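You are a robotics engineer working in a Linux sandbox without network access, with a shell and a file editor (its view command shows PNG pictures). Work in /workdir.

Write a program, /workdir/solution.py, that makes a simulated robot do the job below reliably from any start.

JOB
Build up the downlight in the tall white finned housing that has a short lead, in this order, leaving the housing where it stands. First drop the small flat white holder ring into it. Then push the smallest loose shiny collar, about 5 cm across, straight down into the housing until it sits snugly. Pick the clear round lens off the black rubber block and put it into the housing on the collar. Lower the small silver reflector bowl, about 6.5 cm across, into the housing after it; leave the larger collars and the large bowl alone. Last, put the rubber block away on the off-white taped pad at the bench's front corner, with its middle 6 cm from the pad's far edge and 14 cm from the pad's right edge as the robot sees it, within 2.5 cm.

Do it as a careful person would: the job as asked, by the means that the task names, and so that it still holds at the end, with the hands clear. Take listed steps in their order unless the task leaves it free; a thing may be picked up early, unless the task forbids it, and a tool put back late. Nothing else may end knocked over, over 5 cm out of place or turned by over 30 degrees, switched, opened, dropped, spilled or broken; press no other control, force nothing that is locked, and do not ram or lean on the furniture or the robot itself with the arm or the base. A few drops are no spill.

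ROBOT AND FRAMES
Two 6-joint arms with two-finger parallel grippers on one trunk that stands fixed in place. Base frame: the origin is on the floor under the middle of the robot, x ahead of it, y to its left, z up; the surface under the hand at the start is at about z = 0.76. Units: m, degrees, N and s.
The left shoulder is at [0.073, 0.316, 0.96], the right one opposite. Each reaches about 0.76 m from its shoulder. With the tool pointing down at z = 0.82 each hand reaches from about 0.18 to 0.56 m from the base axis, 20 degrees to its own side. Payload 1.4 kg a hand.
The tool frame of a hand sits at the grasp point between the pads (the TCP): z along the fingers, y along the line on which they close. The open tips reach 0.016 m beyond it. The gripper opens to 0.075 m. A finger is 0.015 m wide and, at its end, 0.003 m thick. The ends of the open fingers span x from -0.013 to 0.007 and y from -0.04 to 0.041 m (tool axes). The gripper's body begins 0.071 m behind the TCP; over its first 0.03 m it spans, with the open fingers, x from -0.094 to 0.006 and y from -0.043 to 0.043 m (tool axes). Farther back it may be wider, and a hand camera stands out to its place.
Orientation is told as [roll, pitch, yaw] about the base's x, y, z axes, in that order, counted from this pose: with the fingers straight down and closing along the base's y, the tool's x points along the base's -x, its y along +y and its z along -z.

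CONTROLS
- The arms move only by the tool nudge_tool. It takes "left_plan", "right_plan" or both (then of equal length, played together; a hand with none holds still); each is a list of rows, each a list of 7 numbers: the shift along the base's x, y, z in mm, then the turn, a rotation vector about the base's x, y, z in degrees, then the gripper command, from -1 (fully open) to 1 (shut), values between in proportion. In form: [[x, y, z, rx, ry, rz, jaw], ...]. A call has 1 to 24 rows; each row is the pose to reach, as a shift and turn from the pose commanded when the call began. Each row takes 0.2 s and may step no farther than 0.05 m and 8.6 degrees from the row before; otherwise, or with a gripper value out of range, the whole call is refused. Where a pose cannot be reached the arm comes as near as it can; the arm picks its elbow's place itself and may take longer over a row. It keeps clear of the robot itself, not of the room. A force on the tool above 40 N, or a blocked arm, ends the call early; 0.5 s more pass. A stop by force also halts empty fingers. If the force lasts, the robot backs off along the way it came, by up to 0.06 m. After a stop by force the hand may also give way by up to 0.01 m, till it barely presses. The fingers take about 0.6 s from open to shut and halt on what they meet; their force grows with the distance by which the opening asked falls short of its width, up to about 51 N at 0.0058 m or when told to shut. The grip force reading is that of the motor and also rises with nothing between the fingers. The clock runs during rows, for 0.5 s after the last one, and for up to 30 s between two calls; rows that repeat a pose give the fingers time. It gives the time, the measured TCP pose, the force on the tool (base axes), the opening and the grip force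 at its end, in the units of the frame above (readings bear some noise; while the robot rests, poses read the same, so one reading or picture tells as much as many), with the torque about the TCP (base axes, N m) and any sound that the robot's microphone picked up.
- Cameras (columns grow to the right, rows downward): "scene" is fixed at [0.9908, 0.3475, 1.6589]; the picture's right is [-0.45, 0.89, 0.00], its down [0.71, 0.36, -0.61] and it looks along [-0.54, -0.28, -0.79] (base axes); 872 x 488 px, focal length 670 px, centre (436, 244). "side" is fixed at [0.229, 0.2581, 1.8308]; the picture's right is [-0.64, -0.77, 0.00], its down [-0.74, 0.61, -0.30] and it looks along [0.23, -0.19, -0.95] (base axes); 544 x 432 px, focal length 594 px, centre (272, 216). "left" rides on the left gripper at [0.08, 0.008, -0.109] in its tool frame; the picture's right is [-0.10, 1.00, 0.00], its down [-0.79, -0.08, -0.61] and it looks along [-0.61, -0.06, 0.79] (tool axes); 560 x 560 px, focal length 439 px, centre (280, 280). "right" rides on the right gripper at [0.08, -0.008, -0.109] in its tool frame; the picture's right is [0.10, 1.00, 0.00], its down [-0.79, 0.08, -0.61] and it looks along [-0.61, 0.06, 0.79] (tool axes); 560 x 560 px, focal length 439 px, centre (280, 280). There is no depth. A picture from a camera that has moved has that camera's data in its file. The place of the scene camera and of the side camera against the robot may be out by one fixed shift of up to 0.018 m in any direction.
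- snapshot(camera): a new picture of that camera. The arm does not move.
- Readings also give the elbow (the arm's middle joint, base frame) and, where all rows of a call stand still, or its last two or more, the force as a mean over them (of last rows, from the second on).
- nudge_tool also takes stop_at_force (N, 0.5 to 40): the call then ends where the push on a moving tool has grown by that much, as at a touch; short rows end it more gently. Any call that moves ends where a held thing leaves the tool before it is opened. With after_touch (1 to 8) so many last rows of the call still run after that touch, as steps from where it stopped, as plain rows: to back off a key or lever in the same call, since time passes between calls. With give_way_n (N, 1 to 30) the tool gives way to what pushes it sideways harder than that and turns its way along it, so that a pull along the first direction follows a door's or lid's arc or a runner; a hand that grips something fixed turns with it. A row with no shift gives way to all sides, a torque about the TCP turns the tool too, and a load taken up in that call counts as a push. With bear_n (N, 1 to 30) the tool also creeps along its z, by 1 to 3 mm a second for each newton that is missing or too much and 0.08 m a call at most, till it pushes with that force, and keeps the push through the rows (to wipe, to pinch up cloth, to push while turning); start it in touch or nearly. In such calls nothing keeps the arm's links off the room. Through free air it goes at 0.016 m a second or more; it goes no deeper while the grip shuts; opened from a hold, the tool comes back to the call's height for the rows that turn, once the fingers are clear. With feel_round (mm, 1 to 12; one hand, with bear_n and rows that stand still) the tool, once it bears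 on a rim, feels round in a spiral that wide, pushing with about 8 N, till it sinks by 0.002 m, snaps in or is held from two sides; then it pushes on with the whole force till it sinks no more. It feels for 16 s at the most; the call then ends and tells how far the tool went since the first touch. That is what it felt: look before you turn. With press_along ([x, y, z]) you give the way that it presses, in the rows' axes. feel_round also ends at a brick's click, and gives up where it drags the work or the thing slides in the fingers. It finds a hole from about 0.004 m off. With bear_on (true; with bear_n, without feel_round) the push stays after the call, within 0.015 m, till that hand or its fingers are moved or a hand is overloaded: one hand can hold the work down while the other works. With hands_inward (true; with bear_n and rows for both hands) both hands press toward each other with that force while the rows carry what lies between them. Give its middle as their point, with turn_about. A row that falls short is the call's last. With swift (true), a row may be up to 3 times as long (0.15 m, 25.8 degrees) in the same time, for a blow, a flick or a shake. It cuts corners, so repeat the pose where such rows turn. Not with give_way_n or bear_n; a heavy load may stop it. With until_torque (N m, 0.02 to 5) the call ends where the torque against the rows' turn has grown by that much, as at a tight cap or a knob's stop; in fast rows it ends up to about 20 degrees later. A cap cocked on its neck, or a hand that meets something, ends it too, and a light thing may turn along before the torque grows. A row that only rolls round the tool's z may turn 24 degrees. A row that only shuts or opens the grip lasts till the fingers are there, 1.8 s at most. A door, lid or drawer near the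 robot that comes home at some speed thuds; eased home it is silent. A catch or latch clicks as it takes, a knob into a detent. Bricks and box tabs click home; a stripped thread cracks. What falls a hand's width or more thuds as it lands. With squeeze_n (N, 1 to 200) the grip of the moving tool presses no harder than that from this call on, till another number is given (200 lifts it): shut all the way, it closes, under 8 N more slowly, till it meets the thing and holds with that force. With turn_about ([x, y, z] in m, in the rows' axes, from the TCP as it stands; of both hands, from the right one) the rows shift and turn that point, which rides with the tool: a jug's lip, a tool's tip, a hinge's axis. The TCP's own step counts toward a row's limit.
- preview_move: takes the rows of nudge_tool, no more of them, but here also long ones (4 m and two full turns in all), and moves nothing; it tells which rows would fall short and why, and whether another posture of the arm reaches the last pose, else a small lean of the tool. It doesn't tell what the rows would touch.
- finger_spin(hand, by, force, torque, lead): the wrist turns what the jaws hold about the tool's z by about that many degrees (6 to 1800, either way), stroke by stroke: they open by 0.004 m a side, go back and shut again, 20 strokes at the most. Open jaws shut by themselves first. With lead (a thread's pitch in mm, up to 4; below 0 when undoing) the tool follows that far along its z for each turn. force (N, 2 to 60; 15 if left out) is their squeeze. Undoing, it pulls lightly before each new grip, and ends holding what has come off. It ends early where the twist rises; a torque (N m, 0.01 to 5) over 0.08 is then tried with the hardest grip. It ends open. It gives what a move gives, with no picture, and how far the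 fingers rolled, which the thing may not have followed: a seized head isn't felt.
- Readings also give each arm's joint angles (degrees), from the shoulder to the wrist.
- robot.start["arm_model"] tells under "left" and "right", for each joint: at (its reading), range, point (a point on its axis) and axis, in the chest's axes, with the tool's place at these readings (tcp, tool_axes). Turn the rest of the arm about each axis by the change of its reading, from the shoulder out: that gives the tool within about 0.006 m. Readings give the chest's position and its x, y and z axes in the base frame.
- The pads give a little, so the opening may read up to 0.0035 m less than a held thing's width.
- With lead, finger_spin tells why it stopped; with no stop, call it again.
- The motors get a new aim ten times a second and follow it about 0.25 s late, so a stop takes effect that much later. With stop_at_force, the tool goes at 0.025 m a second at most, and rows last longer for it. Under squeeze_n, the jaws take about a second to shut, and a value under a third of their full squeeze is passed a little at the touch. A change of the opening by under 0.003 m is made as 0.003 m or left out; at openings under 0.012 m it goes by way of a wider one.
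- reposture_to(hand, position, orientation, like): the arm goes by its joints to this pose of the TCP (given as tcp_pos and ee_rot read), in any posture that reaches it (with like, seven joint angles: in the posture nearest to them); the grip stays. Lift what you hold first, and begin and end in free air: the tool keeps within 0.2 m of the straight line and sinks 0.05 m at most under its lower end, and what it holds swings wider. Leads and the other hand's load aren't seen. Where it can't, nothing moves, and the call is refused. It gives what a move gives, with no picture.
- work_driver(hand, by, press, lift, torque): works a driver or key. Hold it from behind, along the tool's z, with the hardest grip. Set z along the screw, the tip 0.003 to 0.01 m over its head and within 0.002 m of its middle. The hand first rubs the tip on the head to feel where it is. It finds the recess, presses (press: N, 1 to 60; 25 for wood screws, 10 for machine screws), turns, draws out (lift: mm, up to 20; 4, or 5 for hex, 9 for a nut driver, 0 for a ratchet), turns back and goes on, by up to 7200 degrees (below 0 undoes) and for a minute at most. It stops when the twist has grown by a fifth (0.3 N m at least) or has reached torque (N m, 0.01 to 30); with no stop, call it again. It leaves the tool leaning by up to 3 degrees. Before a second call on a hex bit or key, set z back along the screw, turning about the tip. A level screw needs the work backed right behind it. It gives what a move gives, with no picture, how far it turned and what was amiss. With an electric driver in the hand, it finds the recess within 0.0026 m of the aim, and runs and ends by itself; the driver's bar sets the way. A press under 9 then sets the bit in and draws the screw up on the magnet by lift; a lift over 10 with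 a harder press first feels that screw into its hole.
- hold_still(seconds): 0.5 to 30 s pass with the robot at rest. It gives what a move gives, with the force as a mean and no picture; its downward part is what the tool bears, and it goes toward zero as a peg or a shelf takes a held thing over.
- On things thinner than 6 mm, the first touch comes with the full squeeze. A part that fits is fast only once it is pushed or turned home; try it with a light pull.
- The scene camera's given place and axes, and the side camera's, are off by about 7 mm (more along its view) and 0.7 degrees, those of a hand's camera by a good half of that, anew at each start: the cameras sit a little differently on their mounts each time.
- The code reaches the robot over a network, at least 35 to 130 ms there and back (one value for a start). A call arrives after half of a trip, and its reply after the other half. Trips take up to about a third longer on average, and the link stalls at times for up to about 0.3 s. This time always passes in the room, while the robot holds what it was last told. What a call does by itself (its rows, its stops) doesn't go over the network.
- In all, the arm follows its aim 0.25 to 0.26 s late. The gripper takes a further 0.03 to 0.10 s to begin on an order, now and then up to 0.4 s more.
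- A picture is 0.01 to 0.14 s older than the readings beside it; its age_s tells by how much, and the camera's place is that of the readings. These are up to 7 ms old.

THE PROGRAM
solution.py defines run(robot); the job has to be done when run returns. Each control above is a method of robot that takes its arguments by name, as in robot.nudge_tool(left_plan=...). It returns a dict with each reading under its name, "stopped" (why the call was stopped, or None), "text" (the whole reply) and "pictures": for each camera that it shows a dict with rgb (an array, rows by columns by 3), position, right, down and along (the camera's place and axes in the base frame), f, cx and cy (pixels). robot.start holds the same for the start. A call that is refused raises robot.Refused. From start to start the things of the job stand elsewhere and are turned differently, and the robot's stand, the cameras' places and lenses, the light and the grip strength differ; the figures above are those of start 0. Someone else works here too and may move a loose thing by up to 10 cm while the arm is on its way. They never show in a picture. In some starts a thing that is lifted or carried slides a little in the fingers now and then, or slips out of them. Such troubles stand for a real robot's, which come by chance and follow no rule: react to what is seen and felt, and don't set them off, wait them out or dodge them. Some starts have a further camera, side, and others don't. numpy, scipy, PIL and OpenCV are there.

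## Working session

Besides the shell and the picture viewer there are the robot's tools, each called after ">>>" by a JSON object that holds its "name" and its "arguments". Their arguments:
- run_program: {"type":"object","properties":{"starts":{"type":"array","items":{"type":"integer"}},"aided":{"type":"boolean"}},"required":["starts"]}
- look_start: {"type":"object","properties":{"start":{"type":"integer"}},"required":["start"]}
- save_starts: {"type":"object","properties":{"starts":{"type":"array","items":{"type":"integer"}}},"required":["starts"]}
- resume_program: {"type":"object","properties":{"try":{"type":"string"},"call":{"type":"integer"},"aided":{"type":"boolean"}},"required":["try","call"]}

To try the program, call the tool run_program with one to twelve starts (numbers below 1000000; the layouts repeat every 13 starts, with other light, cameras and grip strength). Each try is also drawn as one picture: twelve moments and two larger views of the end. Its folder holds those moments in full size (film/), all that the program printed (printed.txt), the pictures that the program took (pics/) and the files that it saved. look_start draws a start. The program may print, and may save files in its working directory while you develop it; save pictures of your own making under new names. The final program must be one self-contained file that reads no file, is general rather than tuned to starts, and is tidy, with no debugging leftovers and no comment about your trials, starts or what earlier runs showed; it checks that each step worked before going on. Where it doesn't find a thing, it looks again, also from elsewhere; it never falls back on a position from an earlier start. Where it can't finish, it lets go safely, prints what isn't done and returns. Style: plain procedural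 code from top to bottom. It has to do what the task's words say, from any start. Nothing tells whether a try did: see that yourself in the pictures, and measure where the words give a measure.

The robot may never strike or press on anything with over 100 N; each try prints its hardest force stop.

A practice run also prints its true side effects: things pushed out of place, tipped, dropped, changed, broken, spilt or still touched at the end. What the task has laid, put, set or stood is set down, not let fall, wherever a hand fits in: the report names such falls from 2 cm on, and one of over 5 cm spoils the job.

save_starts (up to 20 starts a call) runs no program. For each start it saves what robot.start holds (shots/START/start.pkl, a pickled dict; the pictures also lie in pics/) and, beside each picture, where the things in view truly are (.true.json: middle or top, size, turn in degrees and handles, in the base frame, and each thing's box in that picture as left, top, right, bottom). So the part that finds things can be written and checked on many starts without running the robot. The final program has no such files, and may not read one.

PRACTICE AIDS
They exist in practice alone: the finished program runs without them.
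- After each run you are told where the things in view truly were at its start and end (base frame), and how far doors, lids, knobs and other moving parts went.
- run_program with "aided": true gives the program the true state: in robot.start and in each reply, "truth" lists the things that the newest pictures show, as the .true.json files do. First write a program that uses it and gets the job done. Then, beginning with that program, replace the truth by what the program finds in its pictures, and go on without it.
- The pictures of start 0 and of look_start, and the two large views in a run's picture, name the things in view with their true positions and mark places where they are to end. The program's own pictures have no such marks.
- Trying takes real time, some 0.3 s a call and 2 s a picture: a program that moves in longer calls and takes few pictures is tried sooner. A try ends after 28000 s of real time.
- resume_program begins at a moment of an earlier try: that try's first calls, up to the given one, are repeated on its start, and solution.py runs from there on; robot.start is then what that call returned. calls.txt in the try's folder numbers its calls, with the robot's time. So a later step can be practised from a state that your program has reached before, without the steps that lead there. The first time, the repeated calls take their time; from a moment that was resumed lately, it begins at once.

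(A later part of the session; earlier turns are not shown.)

```bash
cd /workdir/dev; wc -l *.py; cat p1.py; cat p2.py
```

```text
    10 an4.py
    22 an4b.py
    21 an4c.py
    21 an5.py
    14 an6.py
    44 ba.py
    37 base.py
   381 core.py
   381 core_old.py
    11 data.py
    29 dbg.py
    20 e1.py
    26 e10.py
    18 e11.py
    25 e12.py
    57 e13.py
    36 e2.py
    18 e3.py
    26 e4.py
    16 e5.py
    26 e6.py
    22 e7.py
    24 e8.py
    13 e9.py
     8 ed.py
    21 fing.py
   973 full.py
    84 hooks.py
    22 kin.py
    36 lg.py
    62 meas.py
   124 p1.py
   173 p2.py
   273 p3.py
   248 p3_v1.py
   403 p4.py
   401 p4_v1.py
    13 rect.py
    10 rz.py
    20 show.py
    21 t1.py
    35 t2.py
    10 t3.py
    15 t4.py
    14 t5.py
    22 tips.py
    11 view.py
   361 vis.py
    21 x1.py
    30 x2.py
  4709 total
"""Builds up the downlight (ring, collar, lens, reflector) and puts the rubber block away on the pad.

The fixed cameras propose where things are; the hand's camera confirms and measures them by fitting their outlines.
A thing's place is the middle of its top. The hand's place is the point between the ends of its fingers.
"""
import cv2
import numpy as np
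from scipy.ndimage import map_coordinates, maximum_filter
from scipy.spatial.transform import Rotation

BENCH = 0.76
TRAVEL = BENCH + 0.115
UP = np.array([0.0, 0.0, 1.0])
FLAT = np.array([1.0, 1.0, 0.0])

# The arm. A rotation is counted from "fingers down, closing along y", like the robot's own readings.
TOOL_DOWN = np.diag([-1.0, 1.0, -1.0])
JOINTS = [0, 1, 3, 4, 5, 6]
TIP = np.array([-0.005, 0.0, -0.016])
FULL_GAP = 0.075
LAG = np.array([0.24, 0.9, 0.33, 0.38, 0.42, 0.28])
REACH = 0.665
# Sections through a finger, in tool axes: z, x of its sloping edge, thickness.
FINGER = np.array([(0.016, 0.001, 0.0025), (-0.006, -0.021, 0.007), (-0.024, -0.039, 0.015), (-0.052, -0.075, 0.029)])

# The things. circles: radius, height from the top, and whether the picture gets lighter outward (1), darker (-1) or either (0).
# solid: heights and radii of a body that hides parts of the circles.
# looks: weighted cues for the coarse search, each on a band of some radius, height and width.
# grip: depth of the fingertips under the top, opening to go in with, opening to ask for, opening when it holds.
# loosen: the opening that lets it go inside the housing.
# seat: how far under the housing's rim the top of the part comes to lie.
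THINGS = {
    "housing": dict(
        height=0.067, radius=0.047, circles=[(0.0461, 0.0, -1), (0.0359, 0.0, 1)],
        looks=[("edge", 0.0461, 0.0, 0.0012, -0.6), ("edge", 0.0359, 0.0, 0.0012, 0.6)]),
    "ring": dict(
        height=0.003, radius=0.019, circles=[(0.019, 0.0, -1), (0.0088, 0.0, 1)],
        looks=[("edge", 0.019, 0.0, 0.0009, -0.65), ("edge", 0.0088, 0.0, 0.0009, 0.4), ("busy", 0.03, 0.0, 0.003, -0.4)],
        grip=(0.0045, 0.052, 0.0, 0.0365), loosen=0.041, seat=0.049),
    "collar": dict(
        height=0.028, radius=0.0265, circles=[(0.0249, -0.0134, 1), (0.0077, 0.0, 0)],
        solid=[(-0.0134, 0.019), (0.0, 0.0105)],
        looks=[("edge", 0.0245, -0.0134, 0.0009, 0.3), ("edge", 0.0077, 0.0, 0.0009, 0.3),
               ("edge", 0.0275, -0.0134, 0.0009, -0.18), ("busy", 0.016, -0.0134, 0.005, 0.68),
               ("busy", 0.038, -0.0134, 0.003, -0.36)],
        grip=(0.019, 0.066, 0.0, 0.051), loosen=0.0552, seat=0.024),
    "lens": dict(
        height=0.003, radius=0.0225, circles=[(0.0224, 0.0, -1)],
        looks=[("edge", 0.0228, 0.0, 0.0009, -1.15), ("busy", 0.008, 0.0, 0.005, -0.25), ("busy", 0.034, 0.0, 0.003, -0.14)],
        grip=(0.004, 0.058, 0.0, 0.0435), loosen=0.0475, seat=0.021),
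    "reflector": dict(
        height=0.025, radius=0.035, circles=[(0.0345, -0.0221, 0), (0.0213, 0.0, 0)],
        solid=[(-0.022, 0.0318), (-0.01, 0.029), (0.0, 0.024)],
        looks=[("edge", 0.0345, -0.0221, 0.0009, -0.26), ("edge", 0.0213, 0.0, 0.0009, 0.6),
               ("edge", 0.031, -0.0221, 0.0009, 0.48), ("busy", 0.046, -0.0221, 0.003, -0.14)],
        grip=(0.0075, 0.02, 0.04, 0.0332), loosen=0.02, seat=0.009),
    "block": dict(
        height=0.024, radius=0.034,
        looks=[("light", 0.005, -0.012, 0.005, -1.1), ("light", 0.055, -0.012, 0.005, 1.1),
               ("busy", 0.062, -0.012, 0.004, -0.4)],
        grip=(0.013, 0.06, 0.0, 0.029)),
}
PARTS = ["ring", "collar", "lens", "reflector"]
BLOCK = np.array([0.06, 0.03, 0.024])
MOUTH = 0.0358
PAD = np.array([0.26, 0.31])
PAD_TOP = BENCH + 0.002
FROM_PAD_EDGES = np.array([-0.06, 0.14, 0.0])

TRIES = 6
WORK_AREA = np.array([0.17, -0.42]), np.array([0.8, 0.7])
# Where the hand looks next when a thing isn't found: bearing from its shoulder toward the other arm, and distance.
OUTLOOKS = [None, (-15, 0.5), (15, 0.55), (35, 0.55), (30, 0.38), (-5, 0.38), (-40, 0.45), (0, 0.66), (25, 0.66)]


# ---------------------------------------------------------------- geometry

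def turn(vector):
    return cv2.Rodrigues(np.radians(np.array(vector, float)))[0]


def turn_between(a, b):
    return Rotation.from_matrix(b @ a.T).as_rotvec(degrees=True)


def turn_onto(a, b):
    """The shortest turn from one direction to another."""
    axis = np.cross(a, b)
    return axis / (np.linalg.norm(axis) + 1e-12) * np.degrees(np.arctan2(np.linalg.norm(axis), a @ b))


def attitude(yaw, tilt):
    """The hand turned by yaw, its fingers pointing outward by tilt."""
    return turn([0, 0, yaw]) @ turn([0, -tilt, 0])


def level_distance(a, b):
    return float(np.hypot(a[0] - b[0], a[1] - b[1]))


def ring_of(count):
    angles = np.arange(count) * 2 * np.pi / count
    return np.stack([np.cos(angles), np.sin(angles), 0 * angles], 1)


def box(*sides):
    return np.stack(np.meshgrid(*sides), -1).reshape(-1, 3)


def finger_corners(sections, gap, side):
    return np.array([(x, side * (gap / 2 + y), z) for z, sloping, thick in sections
                     for x in (sloping, 0.007) for y in (0, thick)])


def hand_points(gap, rotation):
    """Points on the fingers, the gripper's body and the camera, measured from the fingertips."""
    depths = np.arange(0.016, -0.052, -0.001)
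    sections = np.stack([np.interp(-depths, -FINGER[:, 0], column) for column in FINGER.T], 1)
    body = box(np.linspace(-0.094, 0.01, 6), np.linspace(-0.075, 0.075, 9), [-0.068])
    camera = box(np.linspace(0.055, 0.11, 4), np.linspace(-0.035, 0.035, 5), [-0.093, -0.125])
    points = np.vstack([finger_corners(sections, gap, -1), finger_corners(sections, gap, 1), body, camera])
    return (points @ TOOL_DOWN - TIP) @ rotation.T


# ---------------------------------------------------------------- the arms

def new_arm(robot, side):
    """lean: how the hand truly stands against its reading. mount: where its camera truly sits."""
    arm = dict(robot=robot, side=side, model=robot.start["arm_model"][side], reply=robot.start,
               chest=np.array(robot.start["chest position"]), lean=np.eye(3), mount=np.zeros(3), calibrated=False,
               lag=np.array([LAG, LAG]), load=None)
    view, (position, rotation) = as_view(robot.start["pictures"][side]), read_pose(arm)
    arm.update(shoulder=arm["chest"] + arm["model"]["point"][0], aim=joint_angles(arm),
               camera=(view["axes"] @ (position - view["position"]), view["axes"] @ rotation))
    return arm


def reading(arm, name):
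    return np.array(arm["reply"][arm["side"] + "_" + name], float)


def read_pose(arm):
    return reading(arm, "tcp_pos"), Rotation.from_euler("xyz", reading(arm, "ee_rot"), degrees=True).as_matrix()


def tip_pose(arm):
    position, rotation = read_pose(arm)
    rotation = arm["lean"] @ rotation
    return position + rotation @ TIP, rotation


def bearing(arm, point):
    return np.degrees(np.arctan2(point[1] - arm["shoulder"][1], point[0] - arm["shoulder"][0]))


def forward(arm, angles):
    """The TCP's position and rotation at these joint angles, and the Jacobian."""
    model = arm["model"]
    rotation, shift, axes, points = np.eye(3), arm["chest"], [], []
    for angle, j in zip(angles, JOINTS):
        axis, point = np.array(model["axis"][j]) / np.linalg.norm(model["axis"][j]), np.array(model["point"][j])
        axes.append(rotation @ axis)
        points.append(rotation @ point + shift)
        rotation = rotation @ turn(axis * (angle - model["at"][j]))
        shift = points[-1] - rotation @ point
    position = rotation @ model["tcp"] + shift
    jacobian = np.vstack([np.cross(axes, position - np.array(points)).T, np.array(axes).T])
    return position, rotation @ np.array(model["tool_axes"]).T @ TOOL_DOWN, jacobian


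def inverse(arm, tip, rotation):
    """The joint angles that come nearest to a pose of the fingertips, and whether they reach it."""
    position, rotation = tip - rotation @ TIP, arm["lean"].T @ rotation
    limits = np.array(arm["model"]["range"])[JOINTS] + [2.0, -2.0]
    limits[2, 0] = 24.0
    angles = np.array([bearing(arm, tip) * (1 if arm["side"] == "right" else -1), 40, 70, 50, 90, 0])
    for _ in range(30):
        at, facing, jacobian = forward(arm, angles)
        error = np.r_[position - at, 0.05 * np.radians(turn_between(facing, rotation))]
        jacobian[3:] *= 0.05
        free = np.ones(6, bool)
        for _ in range(2):
            step = np.zeros(6)
            step[free] = np.degrees(np.linalg.lstsq(jacobian[:, free], error, rcond=1e-4)[0])
            free &= ~((angles <= limits[:, 0]) & (step < 0) | (angles >= limits[:, 1]) & (step > 0))
        if np.abs(step).max() < 0.002:
            break
        angles = np.clip(angles + step * min(1.0, 25 / np.abs(step).max()), *limits.T)
    return angles, np.linalg.norm(error) < 5e-5


def joint_angles(arm):
    """The joint readings, refined by the finer reading of the pose."""
    rounded = reading(arm, "joint angles")[JOINTS]
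    at, facing, jacobian = forward(arm, rounded)
    position, rotation = read_pose(arm)
    error = np.r_[(position - at) / 1e-4, np.radians(turn_between(facing, rotation)) / 6e-4]
    jacobian = np.radians(jacobian) / np.repeat([1e-4, 6e-4], 3)[:, None]
    return rounded + np.linalg.solve(jacobian.T @ jacobian + np.eye(6) / 0.04 ** 2, jacobian.T @ error)


def drive(arm, aim):
    """Sets the joints' aims. A move that is stopped, by a knock or by a thing slipping out, raises RuntimeError."""
    position, rotation, _ = forward(arm, aim)
    arm["reply"] = arm["robot"].reposture_to(
        hand=arm["side"], position=position.tolist(), like=np.insert(aim, 2, 0.0).tolist(),
        orientation=Rotation.from_matrix(rotation).as_euler("xyz", degrees=True).tolist())
    arm["aim"] = joint_angles(arm) if arm["reply"]["stopped"] else aim
    if arm["reply"]["stopped"]:
        raise RuntimeError(arm["reply"]["stopped"])


def shift_joints(arm, change):
    """Turns the joints, aiming each beyond its goal by the lag that its friction has shown so far."""
    angles = joint_angles(arm)
    way = np.sign(change) * (np.abs(change) > 0.03)
    entry = (way > 0).astype(int), np.arange(6)
    scale = np.array([1, level_distance(forward(arm, angles + change)[0], arm["shoulder"]) / 0.5, 1, 1, 1, 1])
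    lag = arm["lag"][entry] * scale
    lag = np.where(np.abs(change) < 0.5, np.maximum(lag, (arm["aim"] - angles) * way - 0.5 * np.abs(change)), lag)
    drive(arm, np.where(way == 0, arm["aim"], angles + change + way * lag))
    shown = (arm["aim"] - joint_angles(arm)) * way / scale
    moved = ((joint_angles(arm) - angles) * way > 0.15) & (shown < LAG + 0.55)
    arm["lag"][entry] += 0.25 * moved * (np.maximum(shown, 0) - arm["lag"][entry])


def move(arm, tip, rotation):
    shift_joints(arm, inverse(arm, tip, rotation)[0] - joint_angles(arm))


def trim(arm, miss, within):
    """A short move by the shoulder and the wrist's pitch alone; a joint with next to nothing to do is left still."""
    position, _, jacobian = forward(arm, joint_angles(arm))
    lever = jacobian[:3] + np.cross(jacobian[3:].T, tip_pose(arm)[0] - position).T
    joints = [0, 3] if abs(miss[2]) < 0.002 else [0, 3, 1]
    change = np.zeros(6)
    change[joints] = np.degrees(np.linalg.solve(lever[:len(joints), joints], miss[:len(joints)]))
    change *= np.abs(np.radians(change)) * np.linalg.norm(lever, axis=0) > 0.5 * within
    shift_joints(arm, change)


def settle(arm, tip, within, tries=4):
    """Trims the fingertips' place. Returns how far they stay above it, as they do when something bears them."""
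    for _ in range(tries):
        miss = tip - tip_pose(arm)[0]
        if np.hypot(*miss[:2]) < within and abs(miss[2]) < 0.002:
            break
        trim(arm, miss, within)
    return tip_pose(arm)[0][2] - tip[2]


def rise(arm, height=TRAVEL):
    tip, rotation = tip_pose(arm)
    if tip[2] < height - 0.008:
        move(arm, tip * FLAT + height * UP, rotation)


def travel(arm, tip, rotation):
    """Goes to a pose by way of a height that clears everything on the bench."""
    rise(arm)
    start, facing = tip_pose(arm)
    end, swing = tip * FLAT + max(tip[2], TRAVEL) * UP, turn_between(facing, rotation)
    legs = int(max(np.linalg.norm(end - start) / (0.08 if arm["load"] else 0.16), np.linalg.norm(swing) / 60)) + 1
    for share in np.arange(1, legs + 1) / legs:
        move(arm, start + share * (end - start), turn(share * swing) @ facing)
    if tip[2] < TRAVEL:
        move(arm, tip, rotation)


def rest(arm, shoulder):
    """Folds the arm up over its shoulder, clear of the work and of the cameras' view of it."""
    rise(arm, TRAVEL + 0.03)
    drive(arm, np.array([shoulder, -28, 100, 85, 90, 0]))


def set_gap(arm, gap, **options):
    jaw = float(np.clip(1 - 2 * gap / FULL_GAP, -1, 1))
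    arm["reply"] = arm["robot"].nudge_tool(**{arm["side"] + "_plan": [[0] * 6 + [jaw]] * 4}, **options)


def least_tilt(arm, point, least=23):
    """How far the fingers must point outward to work at a point. At 23 degrees their wedge stands symmetric."""
    yaw = bearing(arm, point)
    beyond = point + turn([0, 0, yaw]) @ [0.004, 0, 0.04]
    return next((tilt for tilt in range(least, 48, 2) if inverse(arm, beyond, attitude(yaw, tilt))[1]), 48)


def look_at(arm, point, into=False):
    """Brings a point into the hand camera's view; into rolls the camera round to look straight down a bore."""
    roll, sight = (108, [0.001, 0.067, -0.073]) if into else (0, [0.03, 0.0, -0.15])
    for tilt in range(12 if into else 0, 50, 3):
        rotation = attitude(bearing(arm, point), tilt) @ turn([0, 0, roll])
        if inverse(arm, point - rotation @ sight, rotation)[1]:
            break
    travel(arm, point - rotation @ sight, rotation)
```

```bash
cd /workdir/dev; cat p3.py
```

```text
# ---------------------------------------------------------------- pictures

def as_view(picture):
    grey = cv2.GaussianBlur(np.asarray(picture["rgb"], np.float32).mean(2), (0, 0), 0.8)
    return dict(grey=grey, slopes=np.gradient(grey)[::-1], free=np.ones(grey.shape, np.uint8), f=picture["f"],
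                centre=np.array([picture["cx"], picture["cy"]]) - 0.5, position=np.array(picture["position"], float),
                axes=np.array([picture["right"], picture["down"], picture["along"]], float))


def project(view, points):
    local = (points - view["position"]) @ view["axes"].T
    return view["centre"] + view["f"] * local[..., :2] / np.maximum(local[..., 2:], 1e-3)


def sample(image, pixels):
    return map_coordinates(image, [pixels[..., 1], pixels[..., 0]], order=1, mode="constant")


def cover(view, points, margin=5):
    """Marks the part of the picture that the hull of the points takes up as hidden."""
    hull = cv2.convexHull(np.clip(project(view, points), -3000, 3000).astype(np.int32))
    cv2.fillConvexPoly(view["free"], hull, 0)
    cv2.polylines(view["free"], [hull], True, 0, 2 * margin)


def hide(view, name, top):
    """Returns the view without what the thing takes up in it."""
    view, thing = dict(view, free=view["free"].copy()), THINGS[name]
    cover(view, np.vstack([top + (thing["radius"] + 0.0015) * ring_of(16) - drop * UP for drop in (0, thing["height"])]), 2)
    return view


def hand_view(arm):
    """A picture from the hand, with the camera's pose corrected and the gripper masked."""
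    view = as_view(arm["robot"].snapshot(camera=arm["side"])["pictures"][arm["side"]])
    position, rotation = view["position"] + view["axes"].T @ arm["camera"][0], view["axes"].T @ arm["camera"][1]
    tool = arm["lean"] @ rotation @ TOOL_DOWN
    view["position"] = position + arm["lean"] @ (view["position"] - position) + tool @ arm["mount"]
    view["axes"] = view["axes"] @ arm["lean"].T
    view.update(tcp=position, tool=tool, gap=float(reading(arm, "finger_gap")))
    for side in (-1, 1):
        for k in range(len(FINGER) - 1):
            cover(view, position + finger_corners(FINGER[k:k + 2], view["gap"], side) @ tool.T)
    cover(view, position + box([-0.094, 0.007], [-0.07, 0.07], [-0.052, -0.1]) @ tool.T)
    return view


def normals(view, points, tangents, outward):
    pixels = project(view, points)
    along = project(view, points + 1e-4 * tangents) - pixels
    across = np.stack([along[:, 1], -along[:, 0]], 1) / (np.linalg.norm(along, axis=1)[:, None] + 1e-12)
    side = np.sum(across * (project(view, points + 1e-4 * outward) - pixels), 1)
    return pixels, across * np.sign(side)[:, None]


def nearest_edges(view, pixels, across, polarity, reach):
    """Looks along each normal for the nearest edge that runs the right way. Returns the edges and their strength."""
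    offsets = np.arange(-reach - 0.25, reach + 0.3, 0.25)
    places = pixels[:, None] + offsets[:, None] * across[:, None]
    x, y = (sample(slope, places) for slope in view["slopes"])
    slope, skew = x * across[:, :1] + y * across[:, 1:], np.abs(x * across[:, 1:] - y * across[:, :1])
    slope = np.where(polarity[:, None] == 0, np.abs(slope), slope * polarity[:, None])
    before, peak, after = slope[:, :-2], slope[:, 1:-1], slope[:, 2:]
    strength = peak * (peak >= before) * (peak > after) * (skew[:, 1:-1] < 0.4 * peak)
    best = np.arange(len(pixels)), np.argmax(np.sqrt(np.clip(strength, 0, 12)) * np.exp(-(offsets[1:-1] / reach) ** 2), 1)
    fine = 0.5 * (before - after)[best] / np.minimum((before - 2 * peak + after)[best], -1e-6)
    return pixels + (offsets[1:-1][best[1]] + 0.25 * np.clip(fine, -1, 1))[:, None] * across, strength[best]


def fit_edges(view, outline, guess, spread, reaches, slack=1.0):
    """Fits outline(values) -> (points, tangents, outward, polarity, visible) to the picture's edges.

    Returns the values and the share of the visible outline that lies on an edge.
    """
    values = np.array(guess, float)
    for reach in reaches:
        points, tangents, outward, polarity, visible = outline(values)
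        pixels, across = normals(view, points, tangents, outward)
        seen = visible & (sample(view["free"], pixels) > 0)
        edges, strength = nearest_edges(view, pixels, across, polarity, reach)
        weight, scale = seen * np.clip(strength / 4 - 0.25, 0, 1), max(0.35, reach / 5)
        slopes = np.array([np.sum((project(view, outline(values + 0.01 * step)[0]) - pixels) * across, 1)
                           for step in np.diag(spread)]).T / 0.01
        miss, change = np.sum((pixels - edges) * across, 1), np.zeros(len(values))
        for _ in range(5):
            robust = weight / (1 + ((miss + slopes @ change) / scale) ** 2) / (3 * scale) ** 2
            change = np.linalg.solve(slopes.T @ (slopes * robust[:, None]) + np.eye(len(values)),
                                     -slopes.T @ (robust * miss) - (values - guess) / spread)
        values = values + spread * change
    good = seen & (strength > 2) & (np.abs(miss + slopes @ change) < slack)
    return values, good.sum() / max(seen.sum(), 0.4 * visible.sum(), 1)


def best_fit(view, outline, starts, shifts, spread):
    """Tries each start of an outline at every shift, and fits the few that match the picture's edges best."""
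    x, y = view["slopes"]
    steep = np.hypot(x, y) + 1e-3
    strong, disc = np.clip(steep / 3 - 0.33, 0, 1) * view["free"], cv2.getStructuringElement(cv2.MORPH_ELLIPSE, (5, 5))
    facing = np.array([cv2.dilate(strong * np.clip(((x * a + y * b) / steep - 0.87) / 0.1, 0, 1), disc)
                       for a, b, _ in ring_of(16).tolist()])
    matches = []
    for start in starts:
        points, tangents, outward, polarity, visible = outline(start)
        keep = np.flatnonzero(visible)[::2]
        across = normals(view, points, tangents, outward)[1][keep] * np.where(polarity[keep] < 0, -1, 1)[:, None]
        way = np.round(np.arctan2(across[:, 1], across[:, 0]) * 8 / np.pi).astype(int) % 16
        pixels = np.clip(np.round(project(view, points[keep] + shifts[:, None])), 0, np.array(x.shape[::-1]) - 1).astype(int)
        scores = np.maximum(*(facing[k, pixels[..., 1], pixels[..., 0]]
                              for k in (way, (way + 8 * (polarity[keep] == 0)) % 16))).mean(1)
        matches += [(scores[k], np.r_[start[:3] + shifts[k], start[3:]]) for k in np.argsort(-scores)[:3]]
    starts = [start for _, start in sorted(matches, key=lambda match: -match[0])[:5]]
    return max((fit_edges(view, outline, start, spread, (5, 4, 3, 2, 2)) for start in starts), key=lambda fit: fit[1])


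def calibrate_mount(arm, view):
    """Finds where the hand's camera sits from the outline of the open fingers."""
    rows = []
    for side in (-1, 1):
        corners = np.array([(-0.019, 0, -0.004), (0.001, 0, 0.016), (0.007, 0, 0.016), (0.007, 0.0025, 0.016),
                            (0.007, 0.0066, -0.004)])
        corners = (corners + [0, view["gap"] / 2, 0]) * [1, side, 1]
        outward = [(0, -side, 0), (0, -side, 0), (0, 0, 1), (0, side, 0)]
        for a, b, out, count in zip(corners, corners[1:], outward, (14, 4, 4, 14)):
            rows += [(a + (b - a) * (k + 0.5) / count, (b - a) / np.linalg.norm(b - a), out) for k in range(count)]
    points, tangents, outward = (np.array(column) @ view["tool"].T for column in zip(*rows))
    ones = np.ones(len(points))

    def outline(shift):
        return view["tcp"] + points + shift, tangents, outward, ones, ones > 0

    view = dict(view, free=np.ones_like(view["free"]))
    side = np.arange(-12, 13) * 0.001
    shift, quality = best_fit(view, outline, [np.zeros(3)], box(side, side, side[::3]) @ view["axes"], np.full(3, 0.01))
    if quality > 0.6:
        arm["mount"] = arm["mount"] - view["tool"].T @ shift
    return quality > 0.6


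def round_outline(view, name):
    """The circles of a round thing as a function of (place, tilt about x and y, unused yaw)."""
    thing, spokes = THINGS[name], ring_of(72)
    local = np.vstack([radius * spokes + height * UP for radius, height, _ in thing["circles"]])
    outward = np.vstack([spokes] * len(thing["circles"]))
    tangents = np.cross(UP, outward)
    polarity = np.repeat([circle[2] for circle in thing["circles"]], len(spokes))

    def outline(values):
        rotation = turn([values[3], values[4], 0])
        points = values[:3] + local @ rotation.T
        rays, visible = (view["position"] - points) @ rotation, np.ones(len(local), bool)
        for height, radius in thing.get("solid", []):
            passing = local + rays * ((height - local[:, 2]) / rays[:, 2])[:, None]
            visible &= (height <= local[:, 2]) | (np.hypot(*passing.T[:2]) > radius + 0.001)
        return points, tangents @ rotation.T, outward @ rotation.T, polarity, visible

    return outline


def block_outline(view):
    """The silhouette of the block as a function of (place, tilt about x and y, yaw)."""
    rows = []
    for along, first, second in (np.roll(np.eye(3), k, 0) for k in range(3)):
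        for a, b in ((first, second), (first, -second), (-first, second), (-first, -second)):
            rows += [((a + b + share * along) * BLOCK / 2 - BLOCK * UP / 2, along, a, b)
                     for share in np.linspace(-0.85, 0.85, int(along @ BLOCK / 0.0025))]
    columns = [np.array(column) for column in zip(*rows)]

    def outline(values):
        rotation = turn([values[3], values[4], 0]) @ turn([0, 0, values[5]])
        local, tangents, a, b = (column @ rotation.T for column in columns)
        rays = view["position"] - values[:3] - local
        return values[:3] + local, tangents, a + b, np.ones(len(a)), np.sum(rays * a, 1) * np.sum(rays * b, 1) < 0

    return outline


def outline_of(view, name):
    return block_outline(view) if name == "block" else round_outline(view, name)


def as_found(values, quality):
    """A fitted thing: its place, its tilt, its yaw and how much of its outline fits."""
    return dict(top=values[:3], tilt=np.r_[values[3:5], 0], yaw=values[5], quality=quality)


def measure_standing(view, name, guess, span, depth=0.016, tilt=3.0):
    """Fits a thing that stands about level, within span of a guess along the bench and depth along the line of sight."""
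    sight = guess - view["position"]
    pitch = 3.5 * np.linalg.norm(sight) / view["f"]
    side = np.arange(-round(span / pitch), round(span / pitch) + 1) * pitch
    along = np.arange(-round(depth / 0.008), round(depth / 0.008) + 1) * 0.008
    shifts = box(side, side, along) @ np.vstack([np.eye(3)[:2], sight / np.linalg.norm(sight)])
    starts = [np.r_[guess, 0, 0, yaw] for yaw in (range(-90, 90, 6) if name == "block" else [0])]
    spread = np.array([0.02, 0.02, max(depth, 0.0003), tilt, tilt, 10])
    return as_found(*best_fit(view, outline_of(view, name), starts, shifts, spread))


def measure_held(view, name, guess, axis, enough):
    """Fits a thing in the fingers. Unless enough of it fits as before, it has slid along the pads or swung between them."""
    closing, outline = view["tool"][:, 1], outline_of(view, name)
    yaw = np.degrees(np.arctan2(-closing[0], closing[1]))
    starts = [np.r_[guess, turn_onto(UP, turn(swing * closing) @ axis)[:2], yaw] for swing in range(-32, 33, 4)]
    before = starts[len(starts) // 2]
    quality = fit_edges(view, outline, before, np.array([1e-4, 1e-4, 1e-4, 0.2, 0.2, 3]), (2, 2), 1.5)[1]
    if quality > enough:
        return as_found(before, quality)
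    side = np.arange(-9, 10) * 0.001
    shifts = box(side, [0], side) @ view["tool"].T
    return as_found(*best_fit(view, outline, starts, shifts, np.array([0.002, 0.002, 0.002, 3, 3, 3])))


def top_view(view, image, low, size, height, cell):
    """The picture as seen from straight above, for things at the given height."""
    x, y = np.mgrid[:size[0], :size[1]] * cell
    pixels = project(view, np.stack([x + low[0], y + low[1], np.full(x.shape, height)], -1)).astype(np.float32)
    return cv2.remap(image, pixels[..., 0], pixels[..., 1], cv2.INTER_LINEAR)


def search(view, name, top, low, high, cell=0.0015):
    """Places between two corners where the picture looks like the thing, as (score, place), the best first."""
    size, layers, total = tuple(int(n) for n in (np.subtract(high, low) / cell)), {}, 0
    fineness = cell * view["f"] / (view["position"][2] - top)
    grey = cv2.GaussianBlur(view["grey"], (0, 0), max(0.1, 0.3 * fineness))
    for cue, radius, height, width, weight in THINGS[name]["looks"]:
        if height not in layers:
            light = cv2.GaussianBlur(np.log(top_view(view, grey, low, size, top + height, cell) + 15), (0, 0), 0.6)
            free = cv2.erode(top_view(view, view["free"], low, size, top + height, cell), np.ones((5, 5)))
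            layers[height] = light, np.array(np.gradient(light)), free.astype(np.float32)
        light, slopes, free = layers[height]
        half = int((radius + 3 * width) / cell) + 2
        spokes = np.mgrid[-half:half + 1, -half:half + 1].astype(np.float32)
        length = np.maximum(np.hypot(*spokes), 1e-3)
        band = np.exp(-0.5 * ((length * cell - radius) / width) ** 2)
        band /= band.sum()
        steep = np.hypot(*slopes)
        pairs = dict(edge=zip(slopes / np.maximum(steep, 0.05), band * spokes / length),
                     busy=[(np.minimum(steep / 0.08, 1), band)], light=[(light, band)])[cue]
        share = cv2.filter2D(free, -1, band, borderType=cv2.BORDER_CONSTANT)
        value = sum(cv2.filter2D(image * free, -1, kernel, borderType=cv2.BORDER_CONSTANT) for image, kernel in pairs)
        total = total + np.where(share > 0.35, weight * value / np.maximum(share, 0.7 if cue == "edge" else 0.1), -9)
    peaks = np.argwhere((total == maximum_filter(total, 25)) & (total > 0.45))
    return sorted(((float(total[tuple(peak)]), np.r_[low + peak * cell, top]) for peak in peaks), key=lambda p: -p[0])


def pad_goal(view):
    """Where the block belongs as this picture has it, from the pad's far and right edges; None if they don't show."""
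    low, size, cell = np.array([0.05, -0.65]), (190, 250), 0.004
    free = top_view(view, view["free"], low, size, PAD_TOP, cell).astype(np.float32)
    light = np.log(top_view(view, view["grey"], low, size, PAD_TOP, cell) + 15)
    light = np.clip(light - np.median(light[free > 0]), -0.1, 0.5) * free
    grid, matches = np.moveaxis(np.mgrid[-60:61, -60:61] * cell, 0, -1), []
    for yaw in range(-30, 31, 5):
        beyond = (np.abs(grid @ turn([0, 0, yaw])[:2, :2]) - PAD / 2).max(-1)
        inner, outer = (beyond < 0) & (beyond > -0.04), (beyond > 0) & (beyond < 0.03)
        score = cv2.filter2D(light, -1, (inner / inner.sum() - outer / outer.sum()).astype(np.float32))
        matches.append((score.max(), *(low + cell * np.array(np.unravel_index(score.argmax(), size))), yaw))
    score, *guess = max(matches)
    shares = np.linspace(-0.9, 0.9, 50)[:, None]
    outward = np.repeat([[1.0, 0, 0], [0, -1.0, 0], [0, 1.0, 0]], len(shares), 0)
    tangents = np.cross(UP, outward)
    unit = outward + np.vstack([shares] * 3) * tangents

    def outline(values):
        rotation = turn([0, 0, values[2]])
        points = np.r_[values[:2], PAD_TOP] + unit * np.r_[PAD[0], values[3], 0] / 2 @ rotation.T
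        return points, tangents @ rotation.T, outward @ rotation.T, -np.ones(len(unit)), np.ones(len(unit), bool)

    values, quality = fit_edges(view, outline, np.r_[guess, PAD[1]], np.array([0.02, 0.02, 5, 0.015]), (8, 6, 4, 3, 2), 1.5)
    if score < 0.12 or quality < 0.45:
        return None
    return np.r_[values[:2], PAD_TOP] + turn([0, 0, values[2]]) @ ([PAD[0] / 2, -values[3] / 2, 0] + FROM_PAD_EDGES)
```

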